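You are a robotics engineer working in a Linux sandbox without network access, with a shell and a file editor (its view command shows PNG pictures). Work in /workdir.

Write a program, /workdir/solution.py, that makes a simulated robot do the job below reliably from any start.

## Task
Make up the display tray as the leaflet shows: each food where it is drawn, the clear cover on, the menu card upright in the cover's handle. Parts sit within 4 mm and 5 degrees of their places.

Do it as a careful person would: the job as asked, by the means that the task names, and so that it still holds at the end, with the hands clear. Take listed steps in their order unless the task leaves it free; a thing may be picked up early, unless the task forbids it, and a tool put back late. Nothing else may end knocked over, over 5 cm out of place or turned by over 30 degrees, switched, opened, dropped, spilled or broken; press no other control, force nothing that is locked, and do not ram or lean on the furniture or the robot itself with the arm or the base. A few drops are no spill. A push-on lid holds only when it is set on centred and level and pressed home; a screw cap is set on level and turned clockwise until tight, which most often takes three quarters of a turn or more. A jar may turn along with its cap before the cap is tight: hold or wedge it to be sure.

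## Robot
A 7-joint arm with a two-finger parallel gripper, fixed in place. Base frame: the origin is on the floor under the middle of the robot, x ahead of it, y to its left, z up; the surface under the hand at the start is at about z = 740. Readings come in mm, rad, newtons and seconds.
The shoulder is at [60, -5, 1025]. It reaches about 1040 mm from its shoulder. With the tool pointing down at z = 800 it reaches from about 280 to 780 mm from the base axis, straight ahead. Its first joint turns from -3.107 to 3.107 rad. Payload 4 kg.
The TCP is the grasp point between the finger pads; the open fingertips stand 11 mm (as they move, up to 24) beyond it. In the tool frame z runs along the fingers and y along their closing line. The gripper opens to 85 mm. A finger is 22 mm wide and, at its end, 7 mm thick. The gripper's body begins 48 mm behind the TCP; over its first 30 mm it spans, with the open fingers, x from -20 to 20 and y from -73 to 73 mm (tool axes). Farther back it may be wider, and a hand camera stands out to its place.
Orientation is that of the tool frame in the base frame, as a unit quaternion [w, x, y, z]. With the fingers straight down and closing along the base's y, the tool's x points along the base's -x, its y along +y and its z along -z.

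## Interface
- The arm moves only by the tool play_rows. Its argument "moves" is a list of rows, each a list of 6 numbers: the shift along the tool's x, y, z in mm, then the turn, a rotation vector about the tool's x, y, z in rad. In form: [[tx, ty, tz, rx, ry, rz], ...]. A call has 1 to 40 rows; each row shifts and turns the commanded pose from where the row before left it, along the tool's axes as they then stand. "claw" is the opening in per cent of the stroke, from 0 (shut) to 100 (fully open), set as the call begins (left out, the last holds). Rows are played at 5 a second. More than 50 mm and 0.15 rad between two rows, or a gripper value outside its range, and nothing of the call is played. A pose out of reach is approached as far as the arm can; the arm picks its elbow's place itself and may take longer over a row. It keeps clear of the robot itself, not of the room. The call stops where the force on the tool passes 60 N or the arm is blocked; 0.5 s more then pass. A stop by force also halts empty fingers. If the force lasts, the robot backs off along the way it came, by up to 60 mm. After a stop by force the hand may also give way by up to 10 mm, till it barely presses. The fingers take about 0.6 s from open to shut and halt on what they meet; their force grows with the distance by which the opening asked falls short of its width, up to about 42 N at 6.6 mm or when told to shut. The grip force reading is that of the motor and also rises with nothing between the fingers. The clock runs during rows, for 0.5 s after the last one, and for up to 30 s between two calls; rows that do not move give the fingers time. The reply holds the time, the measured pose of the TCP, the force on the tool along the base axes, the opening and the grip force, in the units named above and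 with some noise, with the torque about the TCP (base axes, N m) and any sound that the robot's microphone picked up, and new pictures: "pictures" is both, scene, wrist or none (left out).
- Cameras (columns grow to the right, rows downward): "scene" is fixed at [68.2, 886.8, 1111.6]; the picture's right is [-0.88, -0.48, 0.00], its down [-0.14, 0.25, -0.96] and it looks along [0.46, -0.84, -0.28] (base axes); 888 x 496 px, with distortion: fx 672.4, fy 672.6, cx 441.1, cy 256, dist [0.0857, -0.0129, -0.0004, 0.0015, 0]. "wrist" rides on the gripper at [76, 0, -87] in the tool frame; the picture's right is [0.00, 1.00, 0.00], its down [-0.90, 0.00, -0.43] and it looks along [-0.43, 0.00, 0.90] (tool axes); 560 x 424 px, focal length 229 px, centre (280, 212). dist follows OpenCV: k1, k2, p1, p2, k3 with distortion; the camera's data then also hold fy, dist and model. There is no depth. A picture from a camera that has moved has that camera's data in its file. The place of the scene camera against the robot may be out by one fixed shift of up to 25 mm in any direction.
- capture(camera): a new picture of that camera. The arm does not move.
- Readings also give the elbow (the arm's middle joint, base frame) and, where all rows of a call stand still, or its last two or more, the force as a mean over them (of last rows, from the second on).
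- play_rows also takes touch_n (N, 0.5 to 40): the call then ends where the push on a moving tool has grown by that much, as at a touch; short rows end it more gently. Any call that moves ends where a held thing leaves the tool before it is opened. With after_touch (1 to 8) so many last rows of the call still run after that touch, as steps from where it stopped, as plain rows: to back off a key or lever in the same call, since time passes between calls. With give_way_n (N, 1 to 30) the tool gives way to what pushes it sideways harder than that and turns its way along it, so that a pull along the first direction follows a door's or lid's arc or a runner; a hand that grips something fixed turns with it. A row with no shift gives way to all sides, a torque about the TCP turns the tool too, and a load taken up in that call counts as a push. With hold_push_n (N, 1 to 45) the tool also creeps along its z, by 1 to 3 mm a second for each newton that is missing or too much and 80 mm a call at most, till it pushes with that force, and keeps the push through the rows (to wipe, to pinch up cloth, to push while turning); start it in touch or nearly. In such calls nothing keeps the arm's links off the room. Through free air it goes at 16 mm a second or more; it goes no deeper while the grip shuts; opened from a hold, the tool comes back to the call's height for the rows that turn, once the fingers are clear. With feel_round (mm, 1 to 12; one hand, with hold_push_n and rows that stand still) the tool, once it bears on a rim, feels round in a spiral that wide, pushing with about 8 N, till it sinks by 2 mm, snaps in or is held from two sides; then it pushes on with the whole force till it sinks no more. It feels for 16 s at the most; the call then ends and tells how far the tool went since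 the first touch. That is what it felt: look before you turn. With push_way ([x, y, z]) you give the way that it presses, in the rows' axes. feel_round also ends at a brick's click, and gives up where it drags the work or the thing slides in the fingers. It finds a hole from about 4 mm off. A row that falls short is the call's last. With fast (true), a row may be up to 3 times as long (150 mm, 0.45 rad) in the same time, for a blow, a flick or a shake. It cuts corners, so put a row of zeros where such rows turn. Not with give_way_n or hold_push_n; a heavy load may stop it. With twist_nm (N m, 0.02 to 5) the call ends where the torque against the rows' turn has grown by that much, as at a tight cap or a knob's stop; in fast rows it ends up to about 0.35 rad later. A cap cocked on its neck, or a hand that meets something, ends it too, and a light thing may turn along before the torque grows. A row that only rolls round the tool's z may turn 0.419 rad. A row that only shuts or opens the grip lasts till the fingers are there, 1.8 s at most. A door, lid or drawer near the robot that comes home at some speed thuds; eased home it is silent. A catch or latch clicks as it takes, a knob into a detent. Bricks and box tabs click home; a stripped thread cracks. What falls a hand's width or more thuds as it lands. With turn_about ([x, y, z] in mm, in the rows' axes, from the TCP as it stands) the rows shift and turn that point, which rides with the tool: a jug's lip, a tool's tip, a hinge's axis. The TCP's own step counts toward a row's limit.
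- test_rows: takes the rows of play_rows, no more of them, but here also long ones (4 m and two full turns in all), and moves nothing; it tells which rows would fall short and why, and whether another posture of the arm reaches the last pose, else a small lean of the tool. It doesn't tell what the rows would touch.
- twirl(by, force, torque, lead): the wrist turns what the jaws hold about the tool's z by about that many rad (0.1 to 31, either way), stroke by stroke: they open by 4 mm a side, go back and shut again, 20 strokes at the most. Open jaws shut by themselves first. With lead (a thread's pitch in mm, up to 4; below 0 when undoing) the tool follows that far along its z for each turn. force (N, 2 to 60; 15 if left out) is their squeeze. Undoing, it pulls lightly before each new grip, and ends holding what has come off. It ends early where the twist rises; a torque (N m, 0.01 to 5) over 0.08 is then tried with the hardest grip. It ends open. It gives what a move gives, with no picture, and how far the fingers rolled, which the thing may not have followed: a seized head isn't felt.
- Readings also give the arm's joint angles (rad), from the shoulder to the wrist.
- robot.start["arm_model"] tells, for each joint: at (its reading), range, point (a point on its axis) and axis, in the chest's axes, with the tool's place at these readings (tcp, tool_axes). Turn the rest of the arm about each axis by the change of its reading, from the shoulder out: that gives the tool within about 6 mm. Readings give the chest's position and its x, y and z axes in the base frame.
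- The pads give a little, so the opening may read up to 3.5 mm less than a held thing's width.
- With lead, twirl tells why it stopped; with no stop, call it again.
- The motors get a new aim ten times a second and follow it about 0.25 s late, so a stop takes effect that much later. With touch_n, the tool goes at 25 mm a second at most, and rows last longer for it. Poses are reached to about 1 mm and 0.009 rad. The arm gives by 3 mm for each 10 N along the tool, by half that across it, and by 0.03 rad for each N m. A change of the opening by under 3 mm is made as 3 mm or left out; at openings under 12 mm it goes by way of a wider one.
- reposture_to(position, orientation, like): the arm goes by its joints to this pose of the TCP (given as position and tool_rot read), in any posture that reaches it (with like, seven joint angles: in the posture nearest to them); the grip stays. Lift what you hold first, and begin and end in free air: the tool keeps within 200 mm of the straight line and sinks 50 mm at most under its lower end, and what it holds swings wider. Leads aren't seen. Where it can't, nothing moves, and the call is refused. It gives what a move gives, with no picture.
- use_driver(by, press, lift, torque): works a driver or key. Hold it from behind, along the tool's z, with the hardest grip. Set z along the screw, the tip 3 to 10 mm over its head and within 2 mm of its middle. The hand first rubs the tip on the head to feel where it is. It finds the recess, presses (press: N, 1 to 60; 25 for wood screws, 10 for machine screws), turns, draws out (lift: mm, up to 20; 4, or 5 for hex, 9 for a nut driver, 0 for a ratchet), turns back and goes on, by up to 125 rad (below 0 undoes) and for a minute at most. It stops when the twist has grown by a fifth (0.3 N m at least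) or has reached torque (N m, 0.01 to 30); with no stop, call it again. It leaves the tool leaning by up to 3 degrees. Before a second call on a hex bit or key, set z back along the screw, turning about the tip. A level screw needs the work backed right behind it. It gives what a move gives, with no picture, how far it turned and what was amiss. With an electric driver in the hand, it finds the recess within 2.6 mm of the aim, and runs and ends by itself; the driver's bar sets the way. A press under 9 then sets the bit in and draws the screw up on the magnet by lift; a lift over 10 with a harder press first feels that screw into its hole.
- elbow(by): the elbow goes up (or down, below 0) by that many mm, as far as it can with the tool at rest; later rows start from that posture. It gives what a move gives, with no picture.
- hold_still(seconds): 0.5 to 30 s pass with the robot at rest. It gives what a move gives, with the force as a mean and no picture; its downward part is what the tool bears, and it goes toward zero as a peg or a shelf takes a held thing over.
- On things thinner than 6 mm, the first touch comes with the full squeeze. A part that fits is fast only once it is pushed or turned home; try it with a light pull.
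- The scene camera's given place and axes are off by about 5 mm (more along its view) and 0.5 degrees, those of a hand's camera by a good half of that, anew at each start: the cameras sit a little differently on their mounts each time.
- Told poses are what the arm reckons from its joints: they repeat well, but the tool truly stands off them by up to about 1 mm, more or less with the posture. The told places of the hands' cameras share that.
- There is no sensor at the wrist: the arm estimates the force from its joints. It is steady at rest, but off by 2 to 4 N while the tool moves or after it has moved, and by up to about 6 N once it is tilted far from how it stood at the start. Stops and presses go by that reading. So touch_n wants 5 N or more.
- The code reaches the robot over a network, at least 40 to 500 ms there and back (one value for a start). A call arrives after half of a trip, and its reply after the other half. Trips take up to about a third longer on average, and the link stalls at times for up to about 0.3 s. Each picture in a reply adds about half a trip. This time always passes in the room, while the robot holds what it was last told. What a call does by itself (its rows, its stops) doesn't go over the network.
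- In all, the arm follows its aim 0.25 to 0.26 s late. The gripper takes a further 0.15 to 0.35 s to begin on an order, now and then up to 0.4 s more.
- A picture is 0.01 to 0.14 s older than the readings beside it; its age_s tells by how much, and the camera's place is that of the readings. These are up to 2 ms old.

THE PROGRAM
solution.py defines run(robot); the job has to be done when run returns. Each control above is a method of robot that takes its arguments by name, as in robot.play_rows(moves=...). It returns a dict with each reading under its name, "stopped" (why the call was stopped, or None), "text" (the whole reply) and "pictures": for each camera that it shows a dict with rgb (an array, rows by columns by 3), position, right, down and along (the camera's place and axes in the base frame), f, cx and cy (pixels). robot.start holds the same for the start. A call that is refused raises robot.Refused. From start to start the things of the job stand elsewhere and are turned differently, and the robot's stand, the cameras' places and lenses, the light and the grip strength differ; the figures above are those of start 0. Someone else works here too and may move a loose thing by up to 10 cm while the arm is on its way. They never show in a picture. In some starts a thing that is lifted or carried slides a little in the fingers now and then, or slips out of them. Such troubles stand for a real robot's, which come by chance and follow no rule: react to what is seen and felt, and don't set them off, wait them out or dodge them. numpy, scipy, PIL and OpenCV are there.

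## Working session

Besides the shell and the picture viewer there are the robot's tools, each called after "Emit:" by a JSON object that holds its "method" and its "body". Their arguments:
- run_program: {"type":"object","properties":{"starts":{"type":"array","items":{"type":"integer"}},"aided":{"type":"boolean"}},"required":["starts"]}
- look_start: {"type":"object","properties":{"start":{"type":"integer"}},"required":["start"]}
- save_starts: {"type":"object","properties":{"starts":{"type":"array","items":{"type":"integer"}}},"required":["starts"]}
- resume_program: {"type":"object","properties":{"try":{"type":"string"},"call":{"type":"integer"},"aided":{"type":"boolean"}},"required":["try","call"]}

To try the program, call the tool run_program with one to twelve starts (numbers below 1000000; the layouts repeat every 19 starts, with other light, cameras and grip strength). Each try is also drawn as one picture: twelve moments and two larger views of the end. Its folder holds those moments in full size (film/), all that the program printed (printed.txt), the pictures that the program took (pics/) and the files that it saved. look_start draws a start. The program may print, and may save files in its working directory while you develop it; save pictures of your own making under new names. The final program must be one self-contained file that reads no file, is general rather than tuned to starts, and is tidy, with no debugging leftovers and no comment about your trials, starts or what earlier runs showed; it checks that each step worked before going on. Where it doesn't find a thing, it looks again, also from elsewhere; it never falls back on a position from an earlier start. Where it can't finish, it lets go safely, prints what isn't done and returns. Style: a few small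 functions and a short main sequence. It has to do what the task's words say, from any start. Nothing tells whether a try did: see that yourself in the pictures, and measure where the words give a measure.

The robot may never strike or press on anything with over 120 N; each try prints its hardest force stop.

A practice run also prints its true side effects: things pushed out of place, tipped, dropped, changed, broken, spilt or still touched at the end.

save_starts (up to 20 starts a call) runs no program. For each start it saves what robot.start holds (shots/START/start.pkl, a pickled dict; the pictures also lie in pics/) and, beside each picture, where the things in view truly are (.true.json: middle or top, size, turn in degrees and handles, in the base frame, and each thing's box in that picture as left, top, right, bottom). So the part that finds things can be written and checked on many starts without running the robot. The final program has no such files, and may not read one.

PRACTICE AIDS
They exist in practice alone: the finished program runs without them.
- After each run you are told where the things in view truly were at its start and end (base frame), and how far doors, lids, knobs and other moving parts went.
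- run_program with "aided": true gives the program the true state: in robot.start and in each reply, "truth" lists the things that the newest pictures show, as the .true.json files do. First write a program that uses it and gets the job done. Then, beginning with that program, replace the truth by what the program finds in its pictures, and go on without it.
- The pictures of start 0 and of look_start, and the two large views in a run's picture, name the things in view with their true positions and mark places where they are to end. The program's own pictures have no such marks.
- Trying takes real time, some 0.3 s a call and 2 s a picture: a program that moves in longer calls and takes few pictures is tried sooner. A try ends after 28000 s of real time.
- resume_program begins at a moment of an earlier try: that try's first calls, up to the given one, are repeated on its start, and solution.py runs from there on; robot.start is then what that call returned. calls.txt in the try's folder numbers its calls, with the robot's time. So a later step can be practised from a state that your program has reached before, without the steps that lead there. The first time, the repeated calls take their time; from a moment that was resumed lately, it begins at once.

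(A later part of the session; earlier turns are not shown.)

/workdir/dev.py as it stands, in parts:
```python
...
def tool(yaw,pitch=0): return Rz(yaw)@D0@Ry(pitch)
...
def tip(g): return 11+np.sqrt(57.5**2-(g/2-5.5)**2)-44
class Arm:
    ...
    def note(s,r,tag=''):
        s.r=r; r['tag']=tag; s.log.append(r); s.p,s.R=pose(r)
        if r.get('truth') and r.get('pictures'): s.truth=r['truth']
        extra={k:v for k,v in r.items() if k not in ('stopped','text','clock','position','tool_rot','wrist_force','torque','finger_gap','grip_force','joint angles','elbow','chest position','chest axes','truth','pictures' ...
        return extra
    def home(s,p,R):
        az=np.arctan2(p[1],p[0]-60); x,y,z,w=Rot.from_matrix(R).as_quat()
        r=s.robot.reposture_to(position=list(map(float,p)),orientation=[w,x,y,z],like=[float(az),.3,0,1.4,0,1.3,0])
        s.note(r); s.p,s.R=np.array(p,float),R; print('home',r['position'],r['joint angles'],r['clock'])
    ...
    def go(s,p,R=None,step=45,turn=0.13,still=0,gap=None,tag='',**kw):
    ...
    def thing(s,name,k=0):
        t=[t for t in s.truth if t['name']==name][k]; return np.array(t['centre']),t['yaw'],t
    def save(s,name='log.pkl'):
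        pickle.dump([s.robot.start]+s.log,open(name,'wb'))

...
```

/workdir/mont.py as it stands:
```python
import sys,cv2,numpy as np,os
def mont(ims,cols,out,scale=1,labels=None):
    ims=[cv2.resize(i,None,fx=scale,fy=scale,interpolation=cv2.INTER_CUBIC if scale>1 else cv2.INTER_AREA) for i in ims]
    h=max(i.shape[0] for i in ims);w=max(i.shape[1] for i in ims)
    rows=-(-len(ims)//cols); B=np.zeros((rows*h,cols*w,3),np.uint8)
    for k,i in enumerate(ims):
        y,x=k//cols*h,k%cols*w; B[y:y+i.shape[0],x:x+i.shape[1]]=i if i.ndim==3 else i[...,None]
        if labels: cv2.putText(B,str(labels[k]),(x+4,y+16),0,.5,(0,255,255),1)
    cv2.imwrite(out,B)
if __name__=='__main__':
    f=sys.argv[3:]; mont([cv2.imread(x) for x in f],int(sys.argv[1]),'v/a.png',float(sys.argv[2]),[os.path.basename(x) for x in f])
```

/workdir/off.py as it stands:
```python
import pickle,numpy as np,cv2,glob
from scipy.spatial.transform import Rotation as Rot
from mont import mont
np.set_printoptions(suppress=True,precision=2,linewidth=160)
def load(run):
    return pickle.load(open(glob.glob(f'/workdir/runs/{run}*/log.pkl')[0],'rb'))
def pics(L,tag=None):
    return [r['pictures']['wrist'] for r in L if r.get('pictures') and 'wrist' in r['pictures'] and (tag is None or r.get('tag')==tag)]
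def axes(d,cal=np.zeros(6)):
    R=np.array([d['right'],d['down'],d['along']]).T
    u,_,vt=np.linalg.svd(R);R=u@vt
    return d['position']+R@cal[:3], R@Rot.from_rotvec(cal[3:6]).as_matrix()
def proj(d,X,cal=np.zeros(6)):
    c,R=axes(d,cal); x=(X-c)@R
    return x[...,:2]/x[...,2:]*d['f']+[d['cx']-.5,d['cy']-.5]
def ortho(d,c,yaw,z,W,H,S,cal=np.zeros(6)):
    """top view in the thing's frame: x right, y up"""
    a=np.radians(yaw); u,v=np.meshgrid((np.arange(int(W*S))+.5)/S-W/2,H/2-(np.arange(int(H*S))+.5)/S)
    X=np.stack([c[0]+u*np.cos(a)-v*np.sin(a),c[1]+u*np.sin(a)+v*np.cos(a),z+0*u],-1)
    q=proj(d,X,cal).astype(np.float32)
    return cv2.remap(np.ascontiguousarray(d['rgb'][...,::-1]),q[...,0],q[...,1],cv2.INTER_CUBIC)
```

View /workdir/v/a.png

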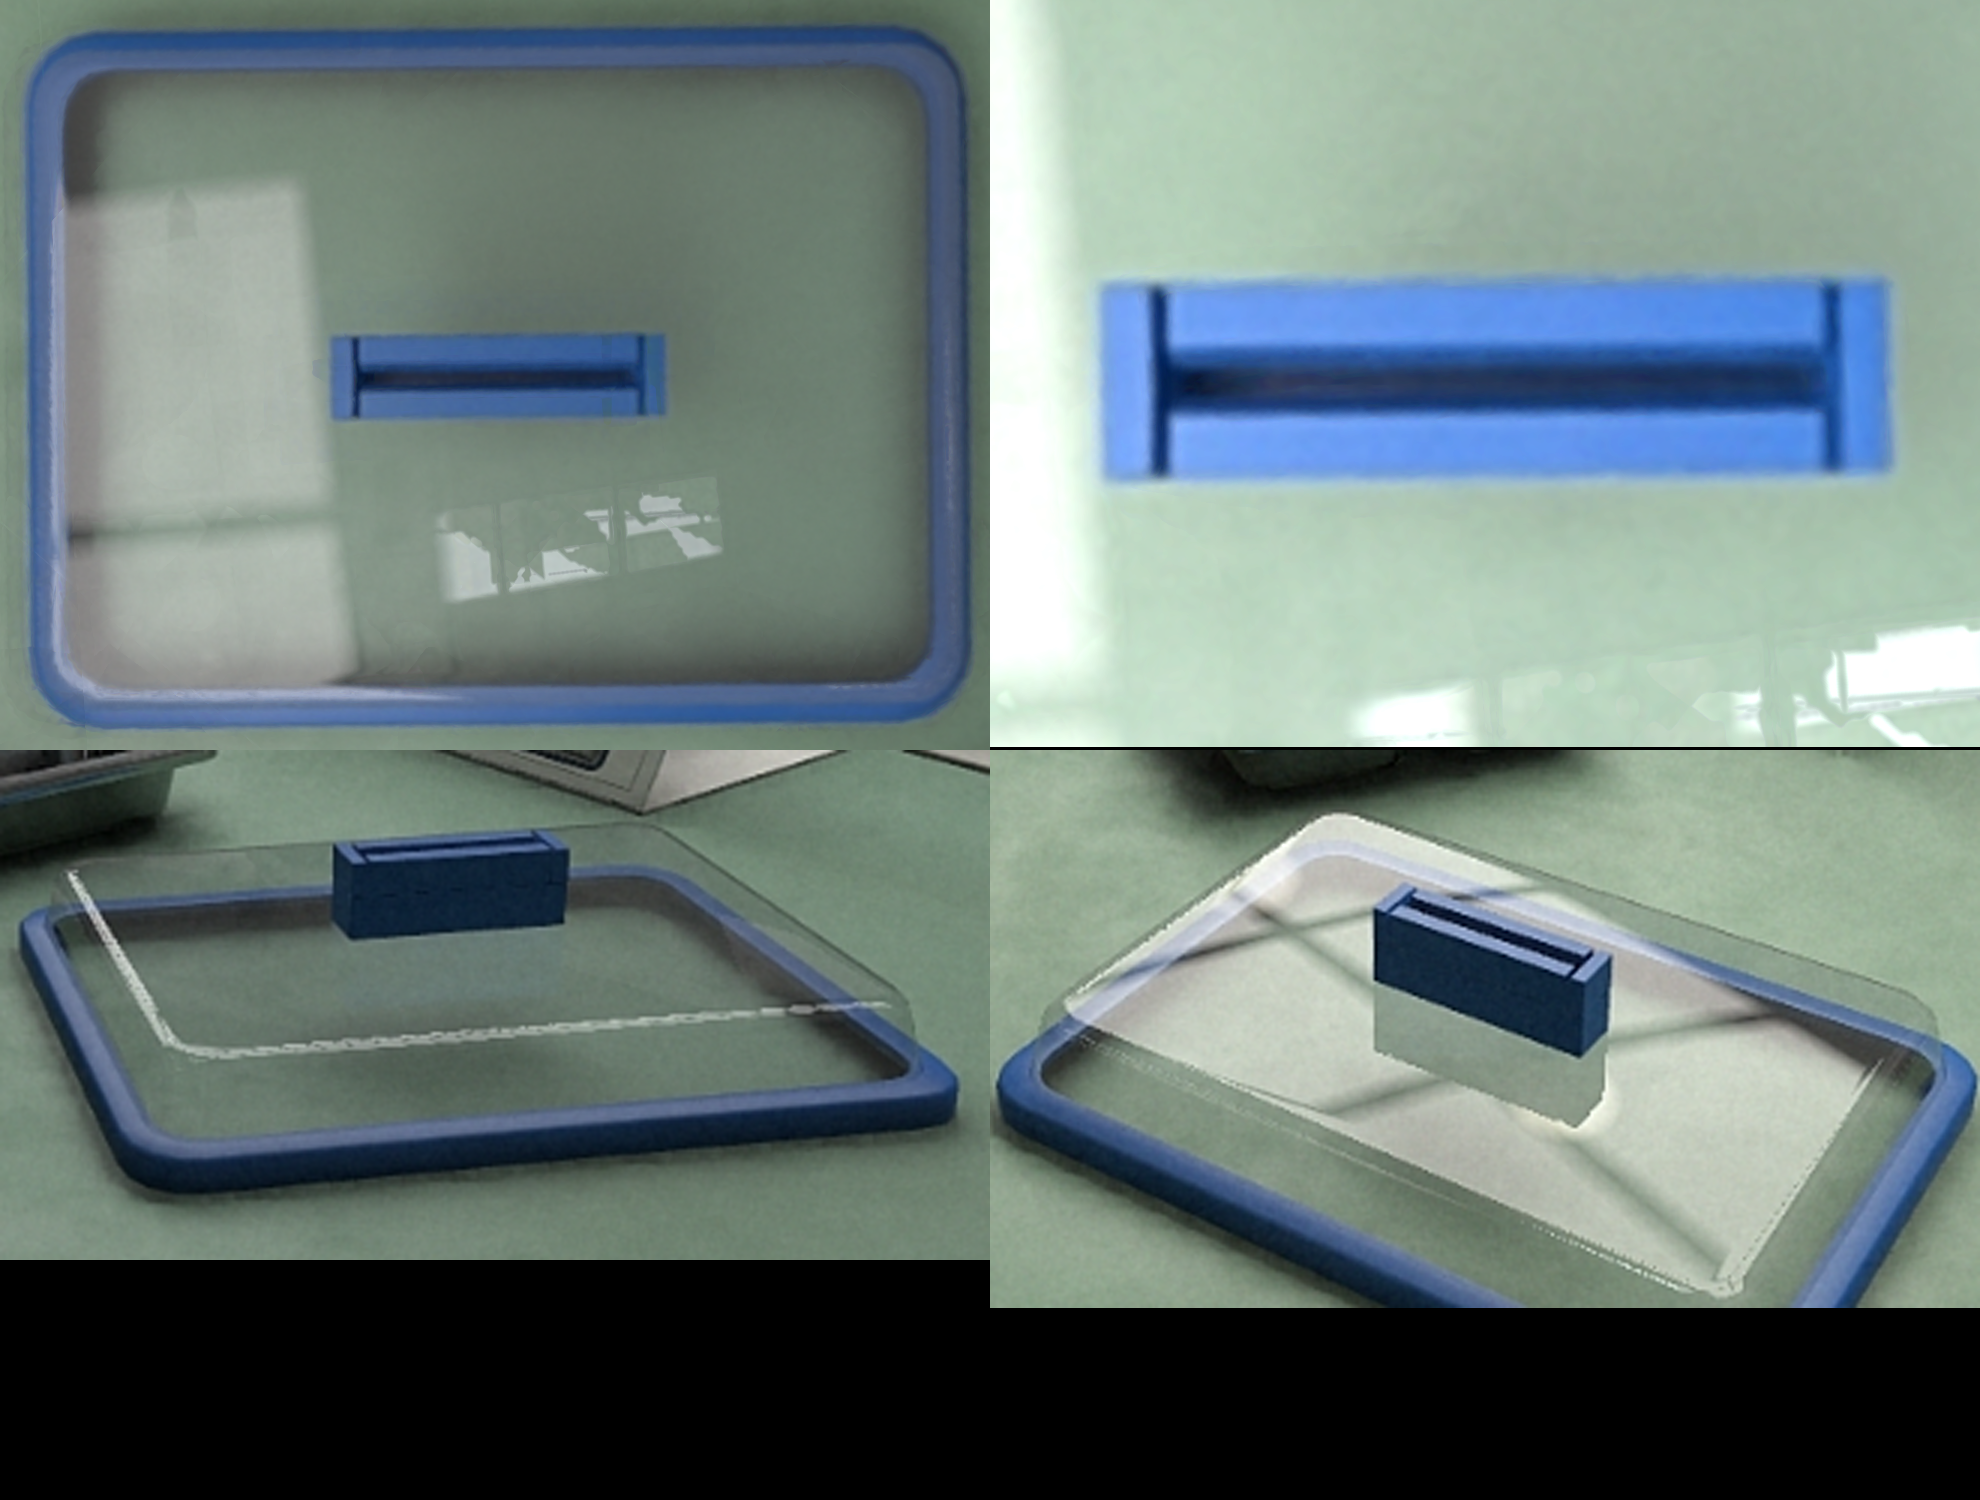

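View /workdir/v/b.png

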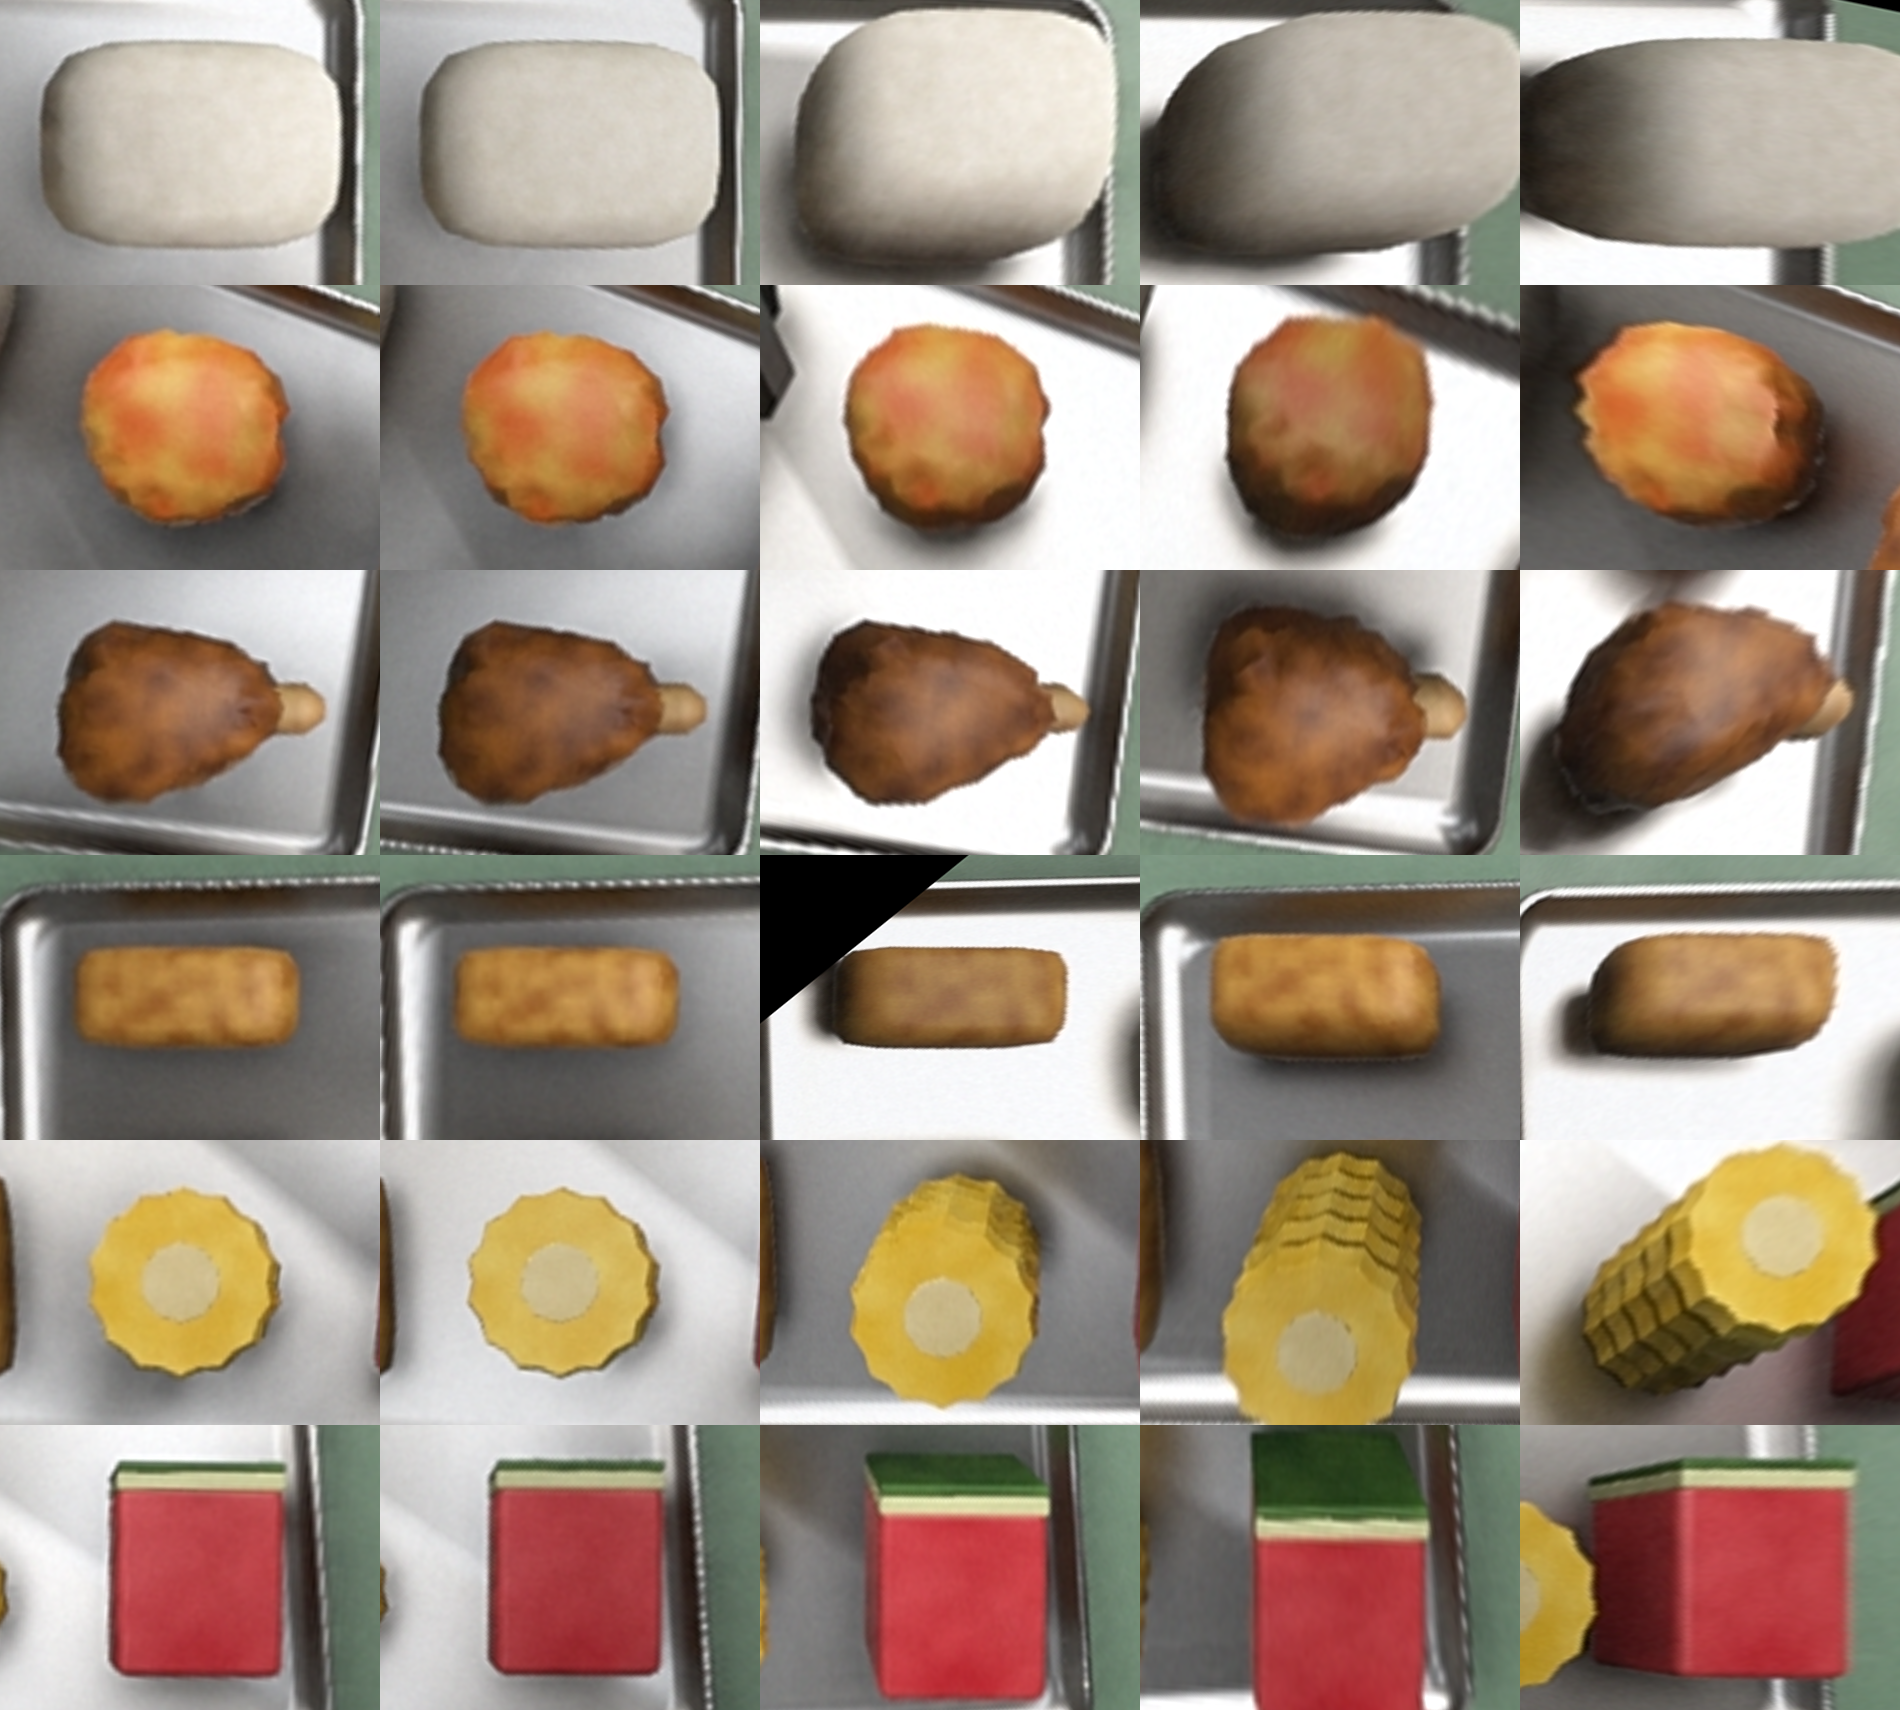

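```bash
cd /workdir; cat > plan.py <<'EOF'
from off import *
from scipy.ndimage import map_coordinates, gaussian_filter1d
im=cv2.imread('v/panel_0.png'); g=cv2.cvtColor(im,cv2.COLOR_BGR2GRAY).astype(float)
# outer outline: half-way level between paper and dark line
def edge(prof):
    d=np.abs(np.gradient(gaussian_filter1d(prof,1))); i=np.argmax(d); a,b,c=d[i-1:i+2]; return i+(a-c)/(2*(a-2*b+c))
ys=np.arange(280,760,10); xs=np.arange(360,1100,10)
l=np.polyfit(ys,[250+edge(g[y,250:270]) for y in ys],1); r=np.polyfit(ys,[1178+edge(g[y,1178:1200]) for y in ys],1)
t=np.polyfit(xs,[160+edge(g[160:181,x]) for x in xs],1); b=np.polyfit(xs,[848+edge(g[848:868,x]) for x in xs],1)
def X(v,h):
    y=(h[0]*v[1]+h[1])/(1-h[0]*v[0]); return [v[0]*y+v[1],y]
C=np.array([X(l,t),X(r,t),X(r,b),X(l,b)],np.float32); print(C)
w=C[1,0]-C[0,0];h=C[3,1]-C[0,1]; s=(w-h)/80; print('scale from difference',s,'w',w/308,'h',h/228)
S=6; m=0.3
D=np.array([[-154-m,-114-m],[154+m,-114-m],[154+m,114+m],[-154-m,114+m]],np.float32)*S+[165*S,125*S]
H=cv2.getPerspectiveTransform(C,D.astype(np.float32))
o=cv2.warpPerspective(im,H,(330*S,250*S),flags=cv2.INTER_CUBIC); cv2.imwrite('v/plan.png',o)
g=cv2.cvtColor(o,cv2.COLOR_BGR2GRAY).astype(float)
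def dark(axis,fix,lo,hi):
    a=np.arange(lo,hi,.1); P=[]
    for f in np.linspace(fix-4,fix+4,9):
        u,v=(a,f+0*a) if axis=='u' else (f+0*a,a)
        P.append(map_coordinates(g,[(125-v)*S,(165+u)*S],order=1))
    return round(a[np.argmin(np.mean(P,0))],1)
def pair(n,axis,fix,a,b,w=1.6):
    p,q=dark(axis,fix,a-w,a+w),dark(axis,fix,b-w,b+w); print(n,axis,p,q,'mid',round((p+q)/2,2),'size',round(q-p,1))
pair('rice','u',43,-114.5,-61.5);pair('rice','v',-88,6,81)
pair('rice top','u',43,-110.5,-65.5);pair('rice top','v',-88,10,77)
pair('tA','u',-34.5,-118,-60);pair('tA','v',-89,-46,-22.5)
pair('tB','u',-66,-118,-60);pair('tB','v',-89,-78,-54)
pair('corn core','u',-51,-9,9);pair('corn core','v',0,-60,-42)
pair('melon','u',-48,69,109.5);pair('melon','v',89,-77.5,-25)
pair('handle','u',6,-44,44);pair('handle','v',-20,-10.5,10.5)
pair('floorL','u',-53,-128.4,-58.3);pair('floorL','v',-89,-88,-20.5)
pair('floorM','u',-80,-33,33,2.5);pair('floorM','v',0,-88,-20.5)
pair('floorR','u',-53,58,128)
pair('topL','u',-53,-136,-49);pair('topL','v',-89,-96,-11)
pair('floorBig','u',60,-128.4,20.4);pair('floorBig','v',-50,4.5,87.5)
pair('topBig','u',60,-136,29);pair('topBig','v',-50,-4,96.5)
EOF
python3 plan.py
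```

```text
[[ 258.36  169.03]
 [1187.95  170.08]
 [1187.57  858.23]
 [ 257.56  856.97]]
scale from difference 3.0205727 w 3.0181327 h 3.0172765
rice u -114.9 -60.9 mid -87.9 size 54.0
rice v 4.4 81.3 mid 42.85 size 76.9
rice top u -111.8 -64.3 mid -88.05 size 47.5
rice top v 9.4 76.8 mid 43.1 size 67.4
tA u -117.9 -59.2 mid -88.55 size 58.7
tA v -46.1 -21.0 mid -33.55 size 25.1
tB u -117.9 -58.4 mid -88.15 size 59.5
tB v -78.2 -53.8 mid -66.0 size 24.4
corn core u -8.8 8.9 mid 0.05 size 17.7
corn core v -60.1 -42.0 mid -51.05 size 18.1
melon u 68.3 109.2 mid 88.75 size 40.9
melon v -77.6 -24.5 mid -51.05 size 53.1
handle u -43.5 43.5 mid 0.0 size 87.0
handle v -10.7 10.4 mid -0.15 size 21.1
floorL u -127.9 -57.8 mid -92.85 size 70.1
floorL v -88.1 -21.0 mid -54.55 size 67.1
floorM u -32.5 32.8 mid 0.15 size 65.3
floorM v -88.0 -20.0 mid -54.0 size 68.0
floorR u 58.0 128.0 mid 93.0 size 70.0
topL u -136.3 -49.0 mid -92.65 size 87.3
topL v -96.6 -10.8 mid -53.7 size 85.8
floorBig u -127.8 20.1 mid -53.85 size 147.9
floorBig v 3.9 88.1 mid 46.0 size 84.2
topBig u -136.3 28.8 mid -53.75 size 165.1
topBig v -5.1 96.5 mid 45.7 size 101.6
```

View /workdir/v/plan.png

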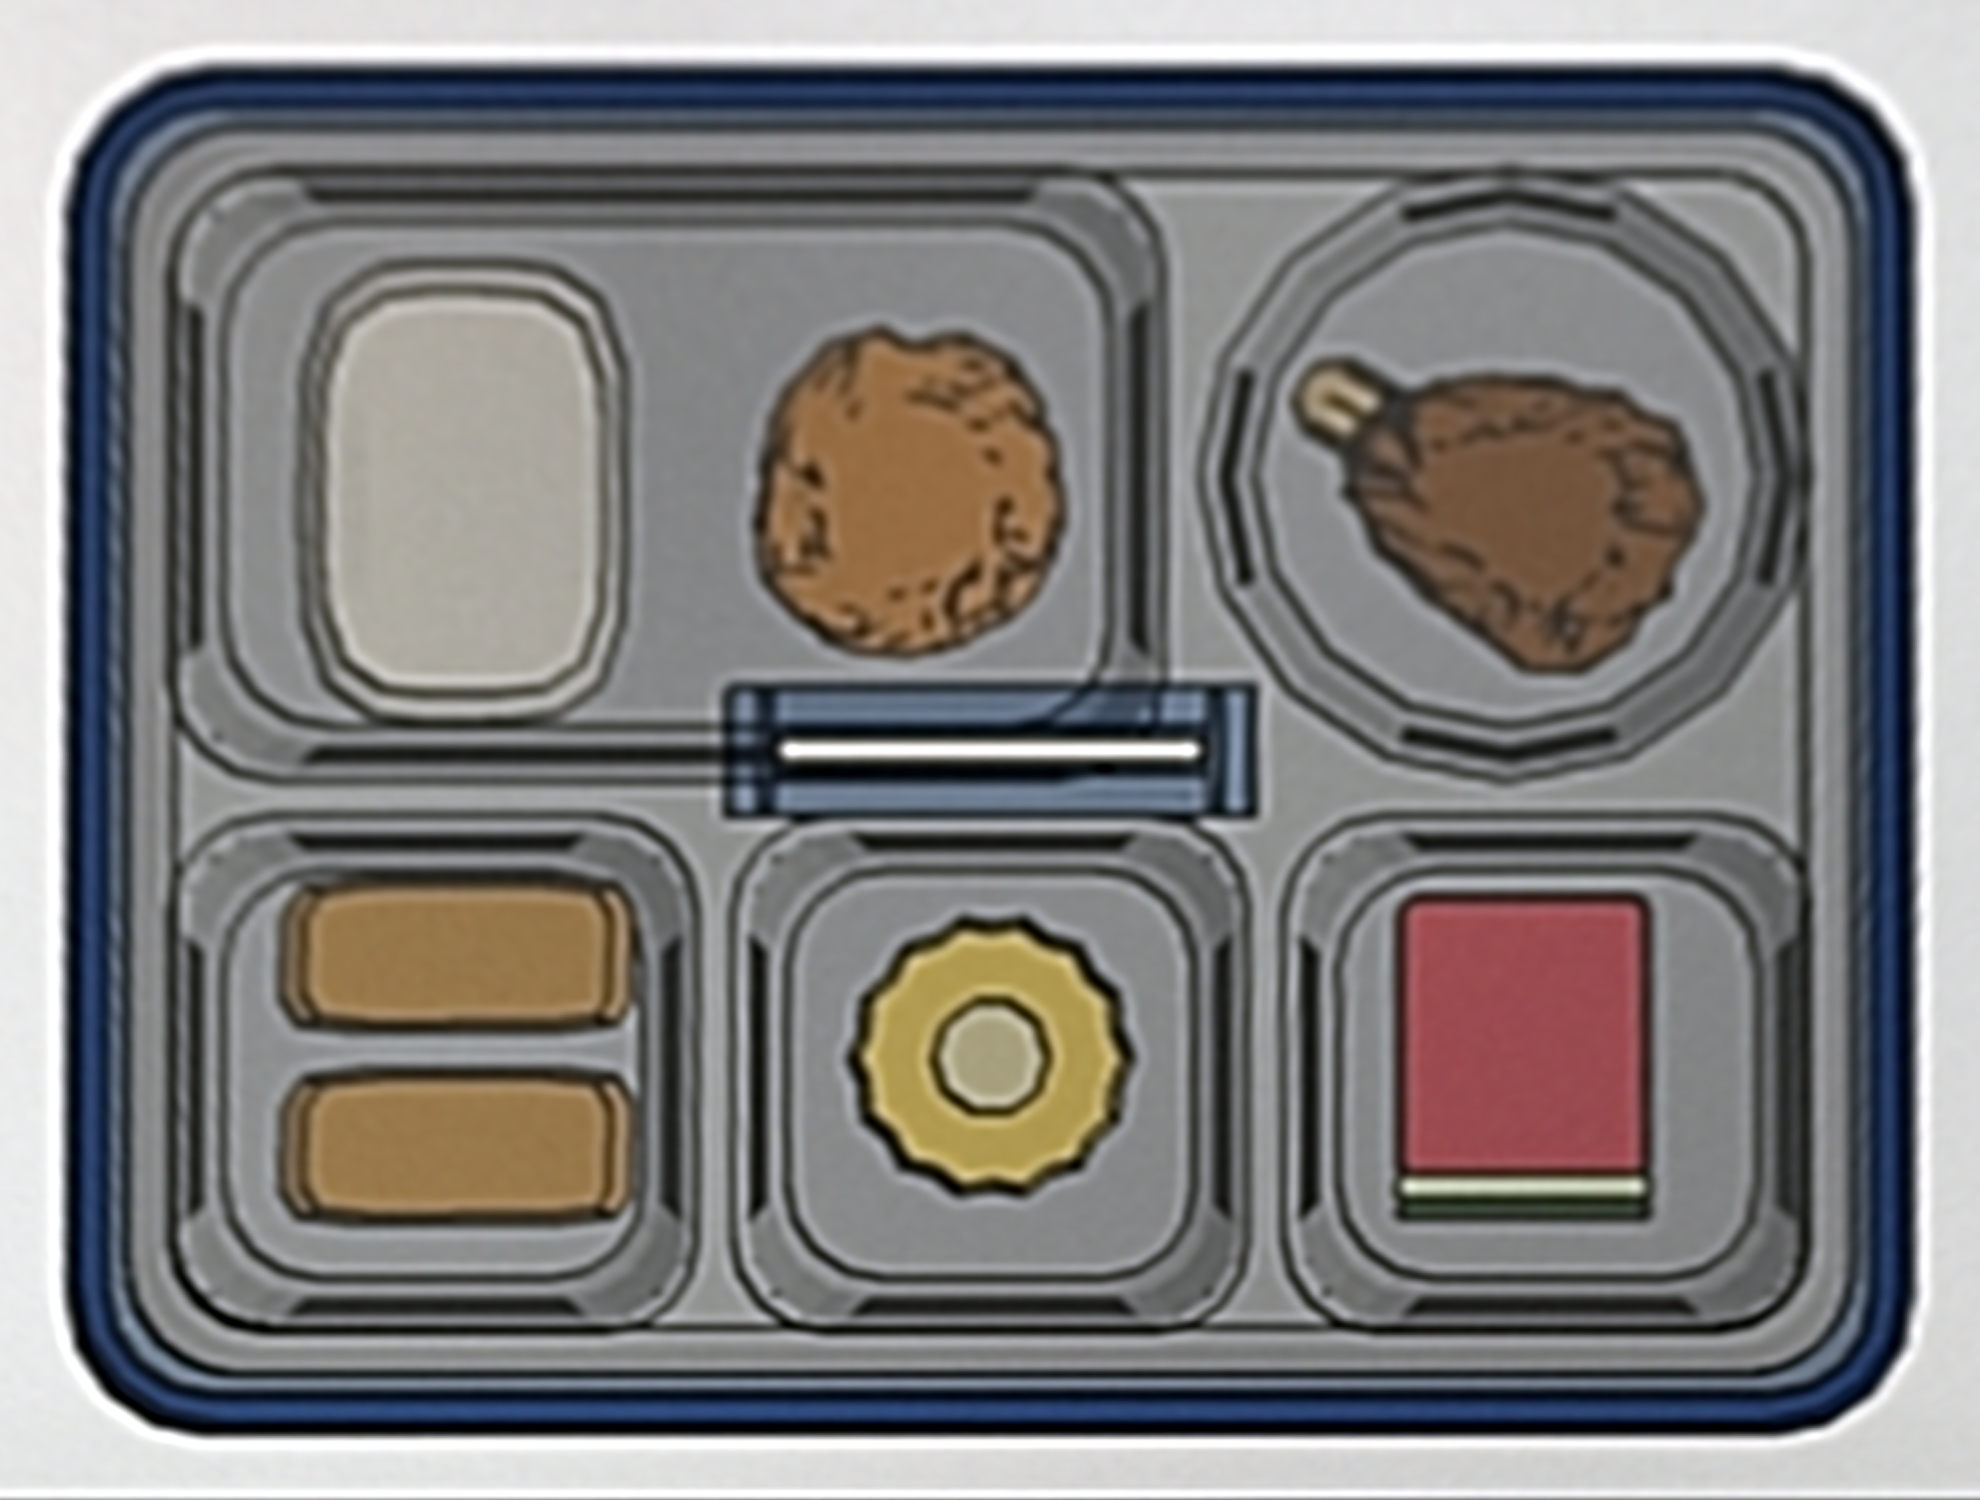

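```bash
cd /workdir; cat > solution.py <<'EOF'
import sys; sys.path.insert(0,'/workdir')
from dev import *
def run(robot):
    a=Arm(robot); a.loud=False
    T={}
    for t in a.truth: T.setdefault(t['name'],(np.array(t['centre']),t['yaw']))
    level={503:2,298:4,491:6,490:8,419:11}[round(robot.start['position'][0])]
    print('level',level)
    a.home([500,0,1050],tool(0,20))
    def g(gap):
        r=robot.play_rows(moves=[[0]*6]*3,claw=gap/.85)
        if r['stopped']: a.note(r); print('   stop',r['stopped'][:50]); r=robot.play_rows(moves=[[0]*6]*3,claw=gap/.85)
        return r['finger_gap'],r['grip_force']
    for name,w,dy,step in [('rice block',54,0,1),('watermelon block',41,90,.6),('tempeh finger',26,0,.4),('vegetable fritter',50,0,1.2),('fried chicken piece',47,0,.8)]:
        c,yaw=T[name]; R=tool(yaw+dy,6 if name[0]=='r' else 0)
        a.go([c[0],c[1],850],R,gap=w+14,pictures='wrist',tag='before')
        a.go([c[0],c[1],749+tip(w)],R,step=20)
        out=[]
        for x in np.arange(w,w-16,-step):
            g(x+5); gap,f=g(x); out.append((round(x,1),gap,f))
            if f>=level: break
        print(name,*['%.1f:%.1f/%.1f'%o for o in out])
        a.go([c[0],c[1],820],R,step=20,pictures='wrist')
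        a.go([c[0]-60,c[1]-100,850],R); a.go([c[0],c[1],820],R,still=10,pictures='wrist')
        print('   carried',a.r['finger_gap'],a.r['grip_force'],a.thing(name)[0]-[c[0],c[1],c[2]+820-749-tip(w)],a.thing(name)[1]-yaw,a.thing(name)[2]['tilt'])
        a.go([c[0],c[1],749.5+tip(w)],R,step=10)
        g(w+14)
        a.go([c[0],c[1],850],R,pictures='wrist',tag='after')
        print('   after',a.thing(name)[2]['size'])
    a.save()
EOF
```

```text
(no output)
```

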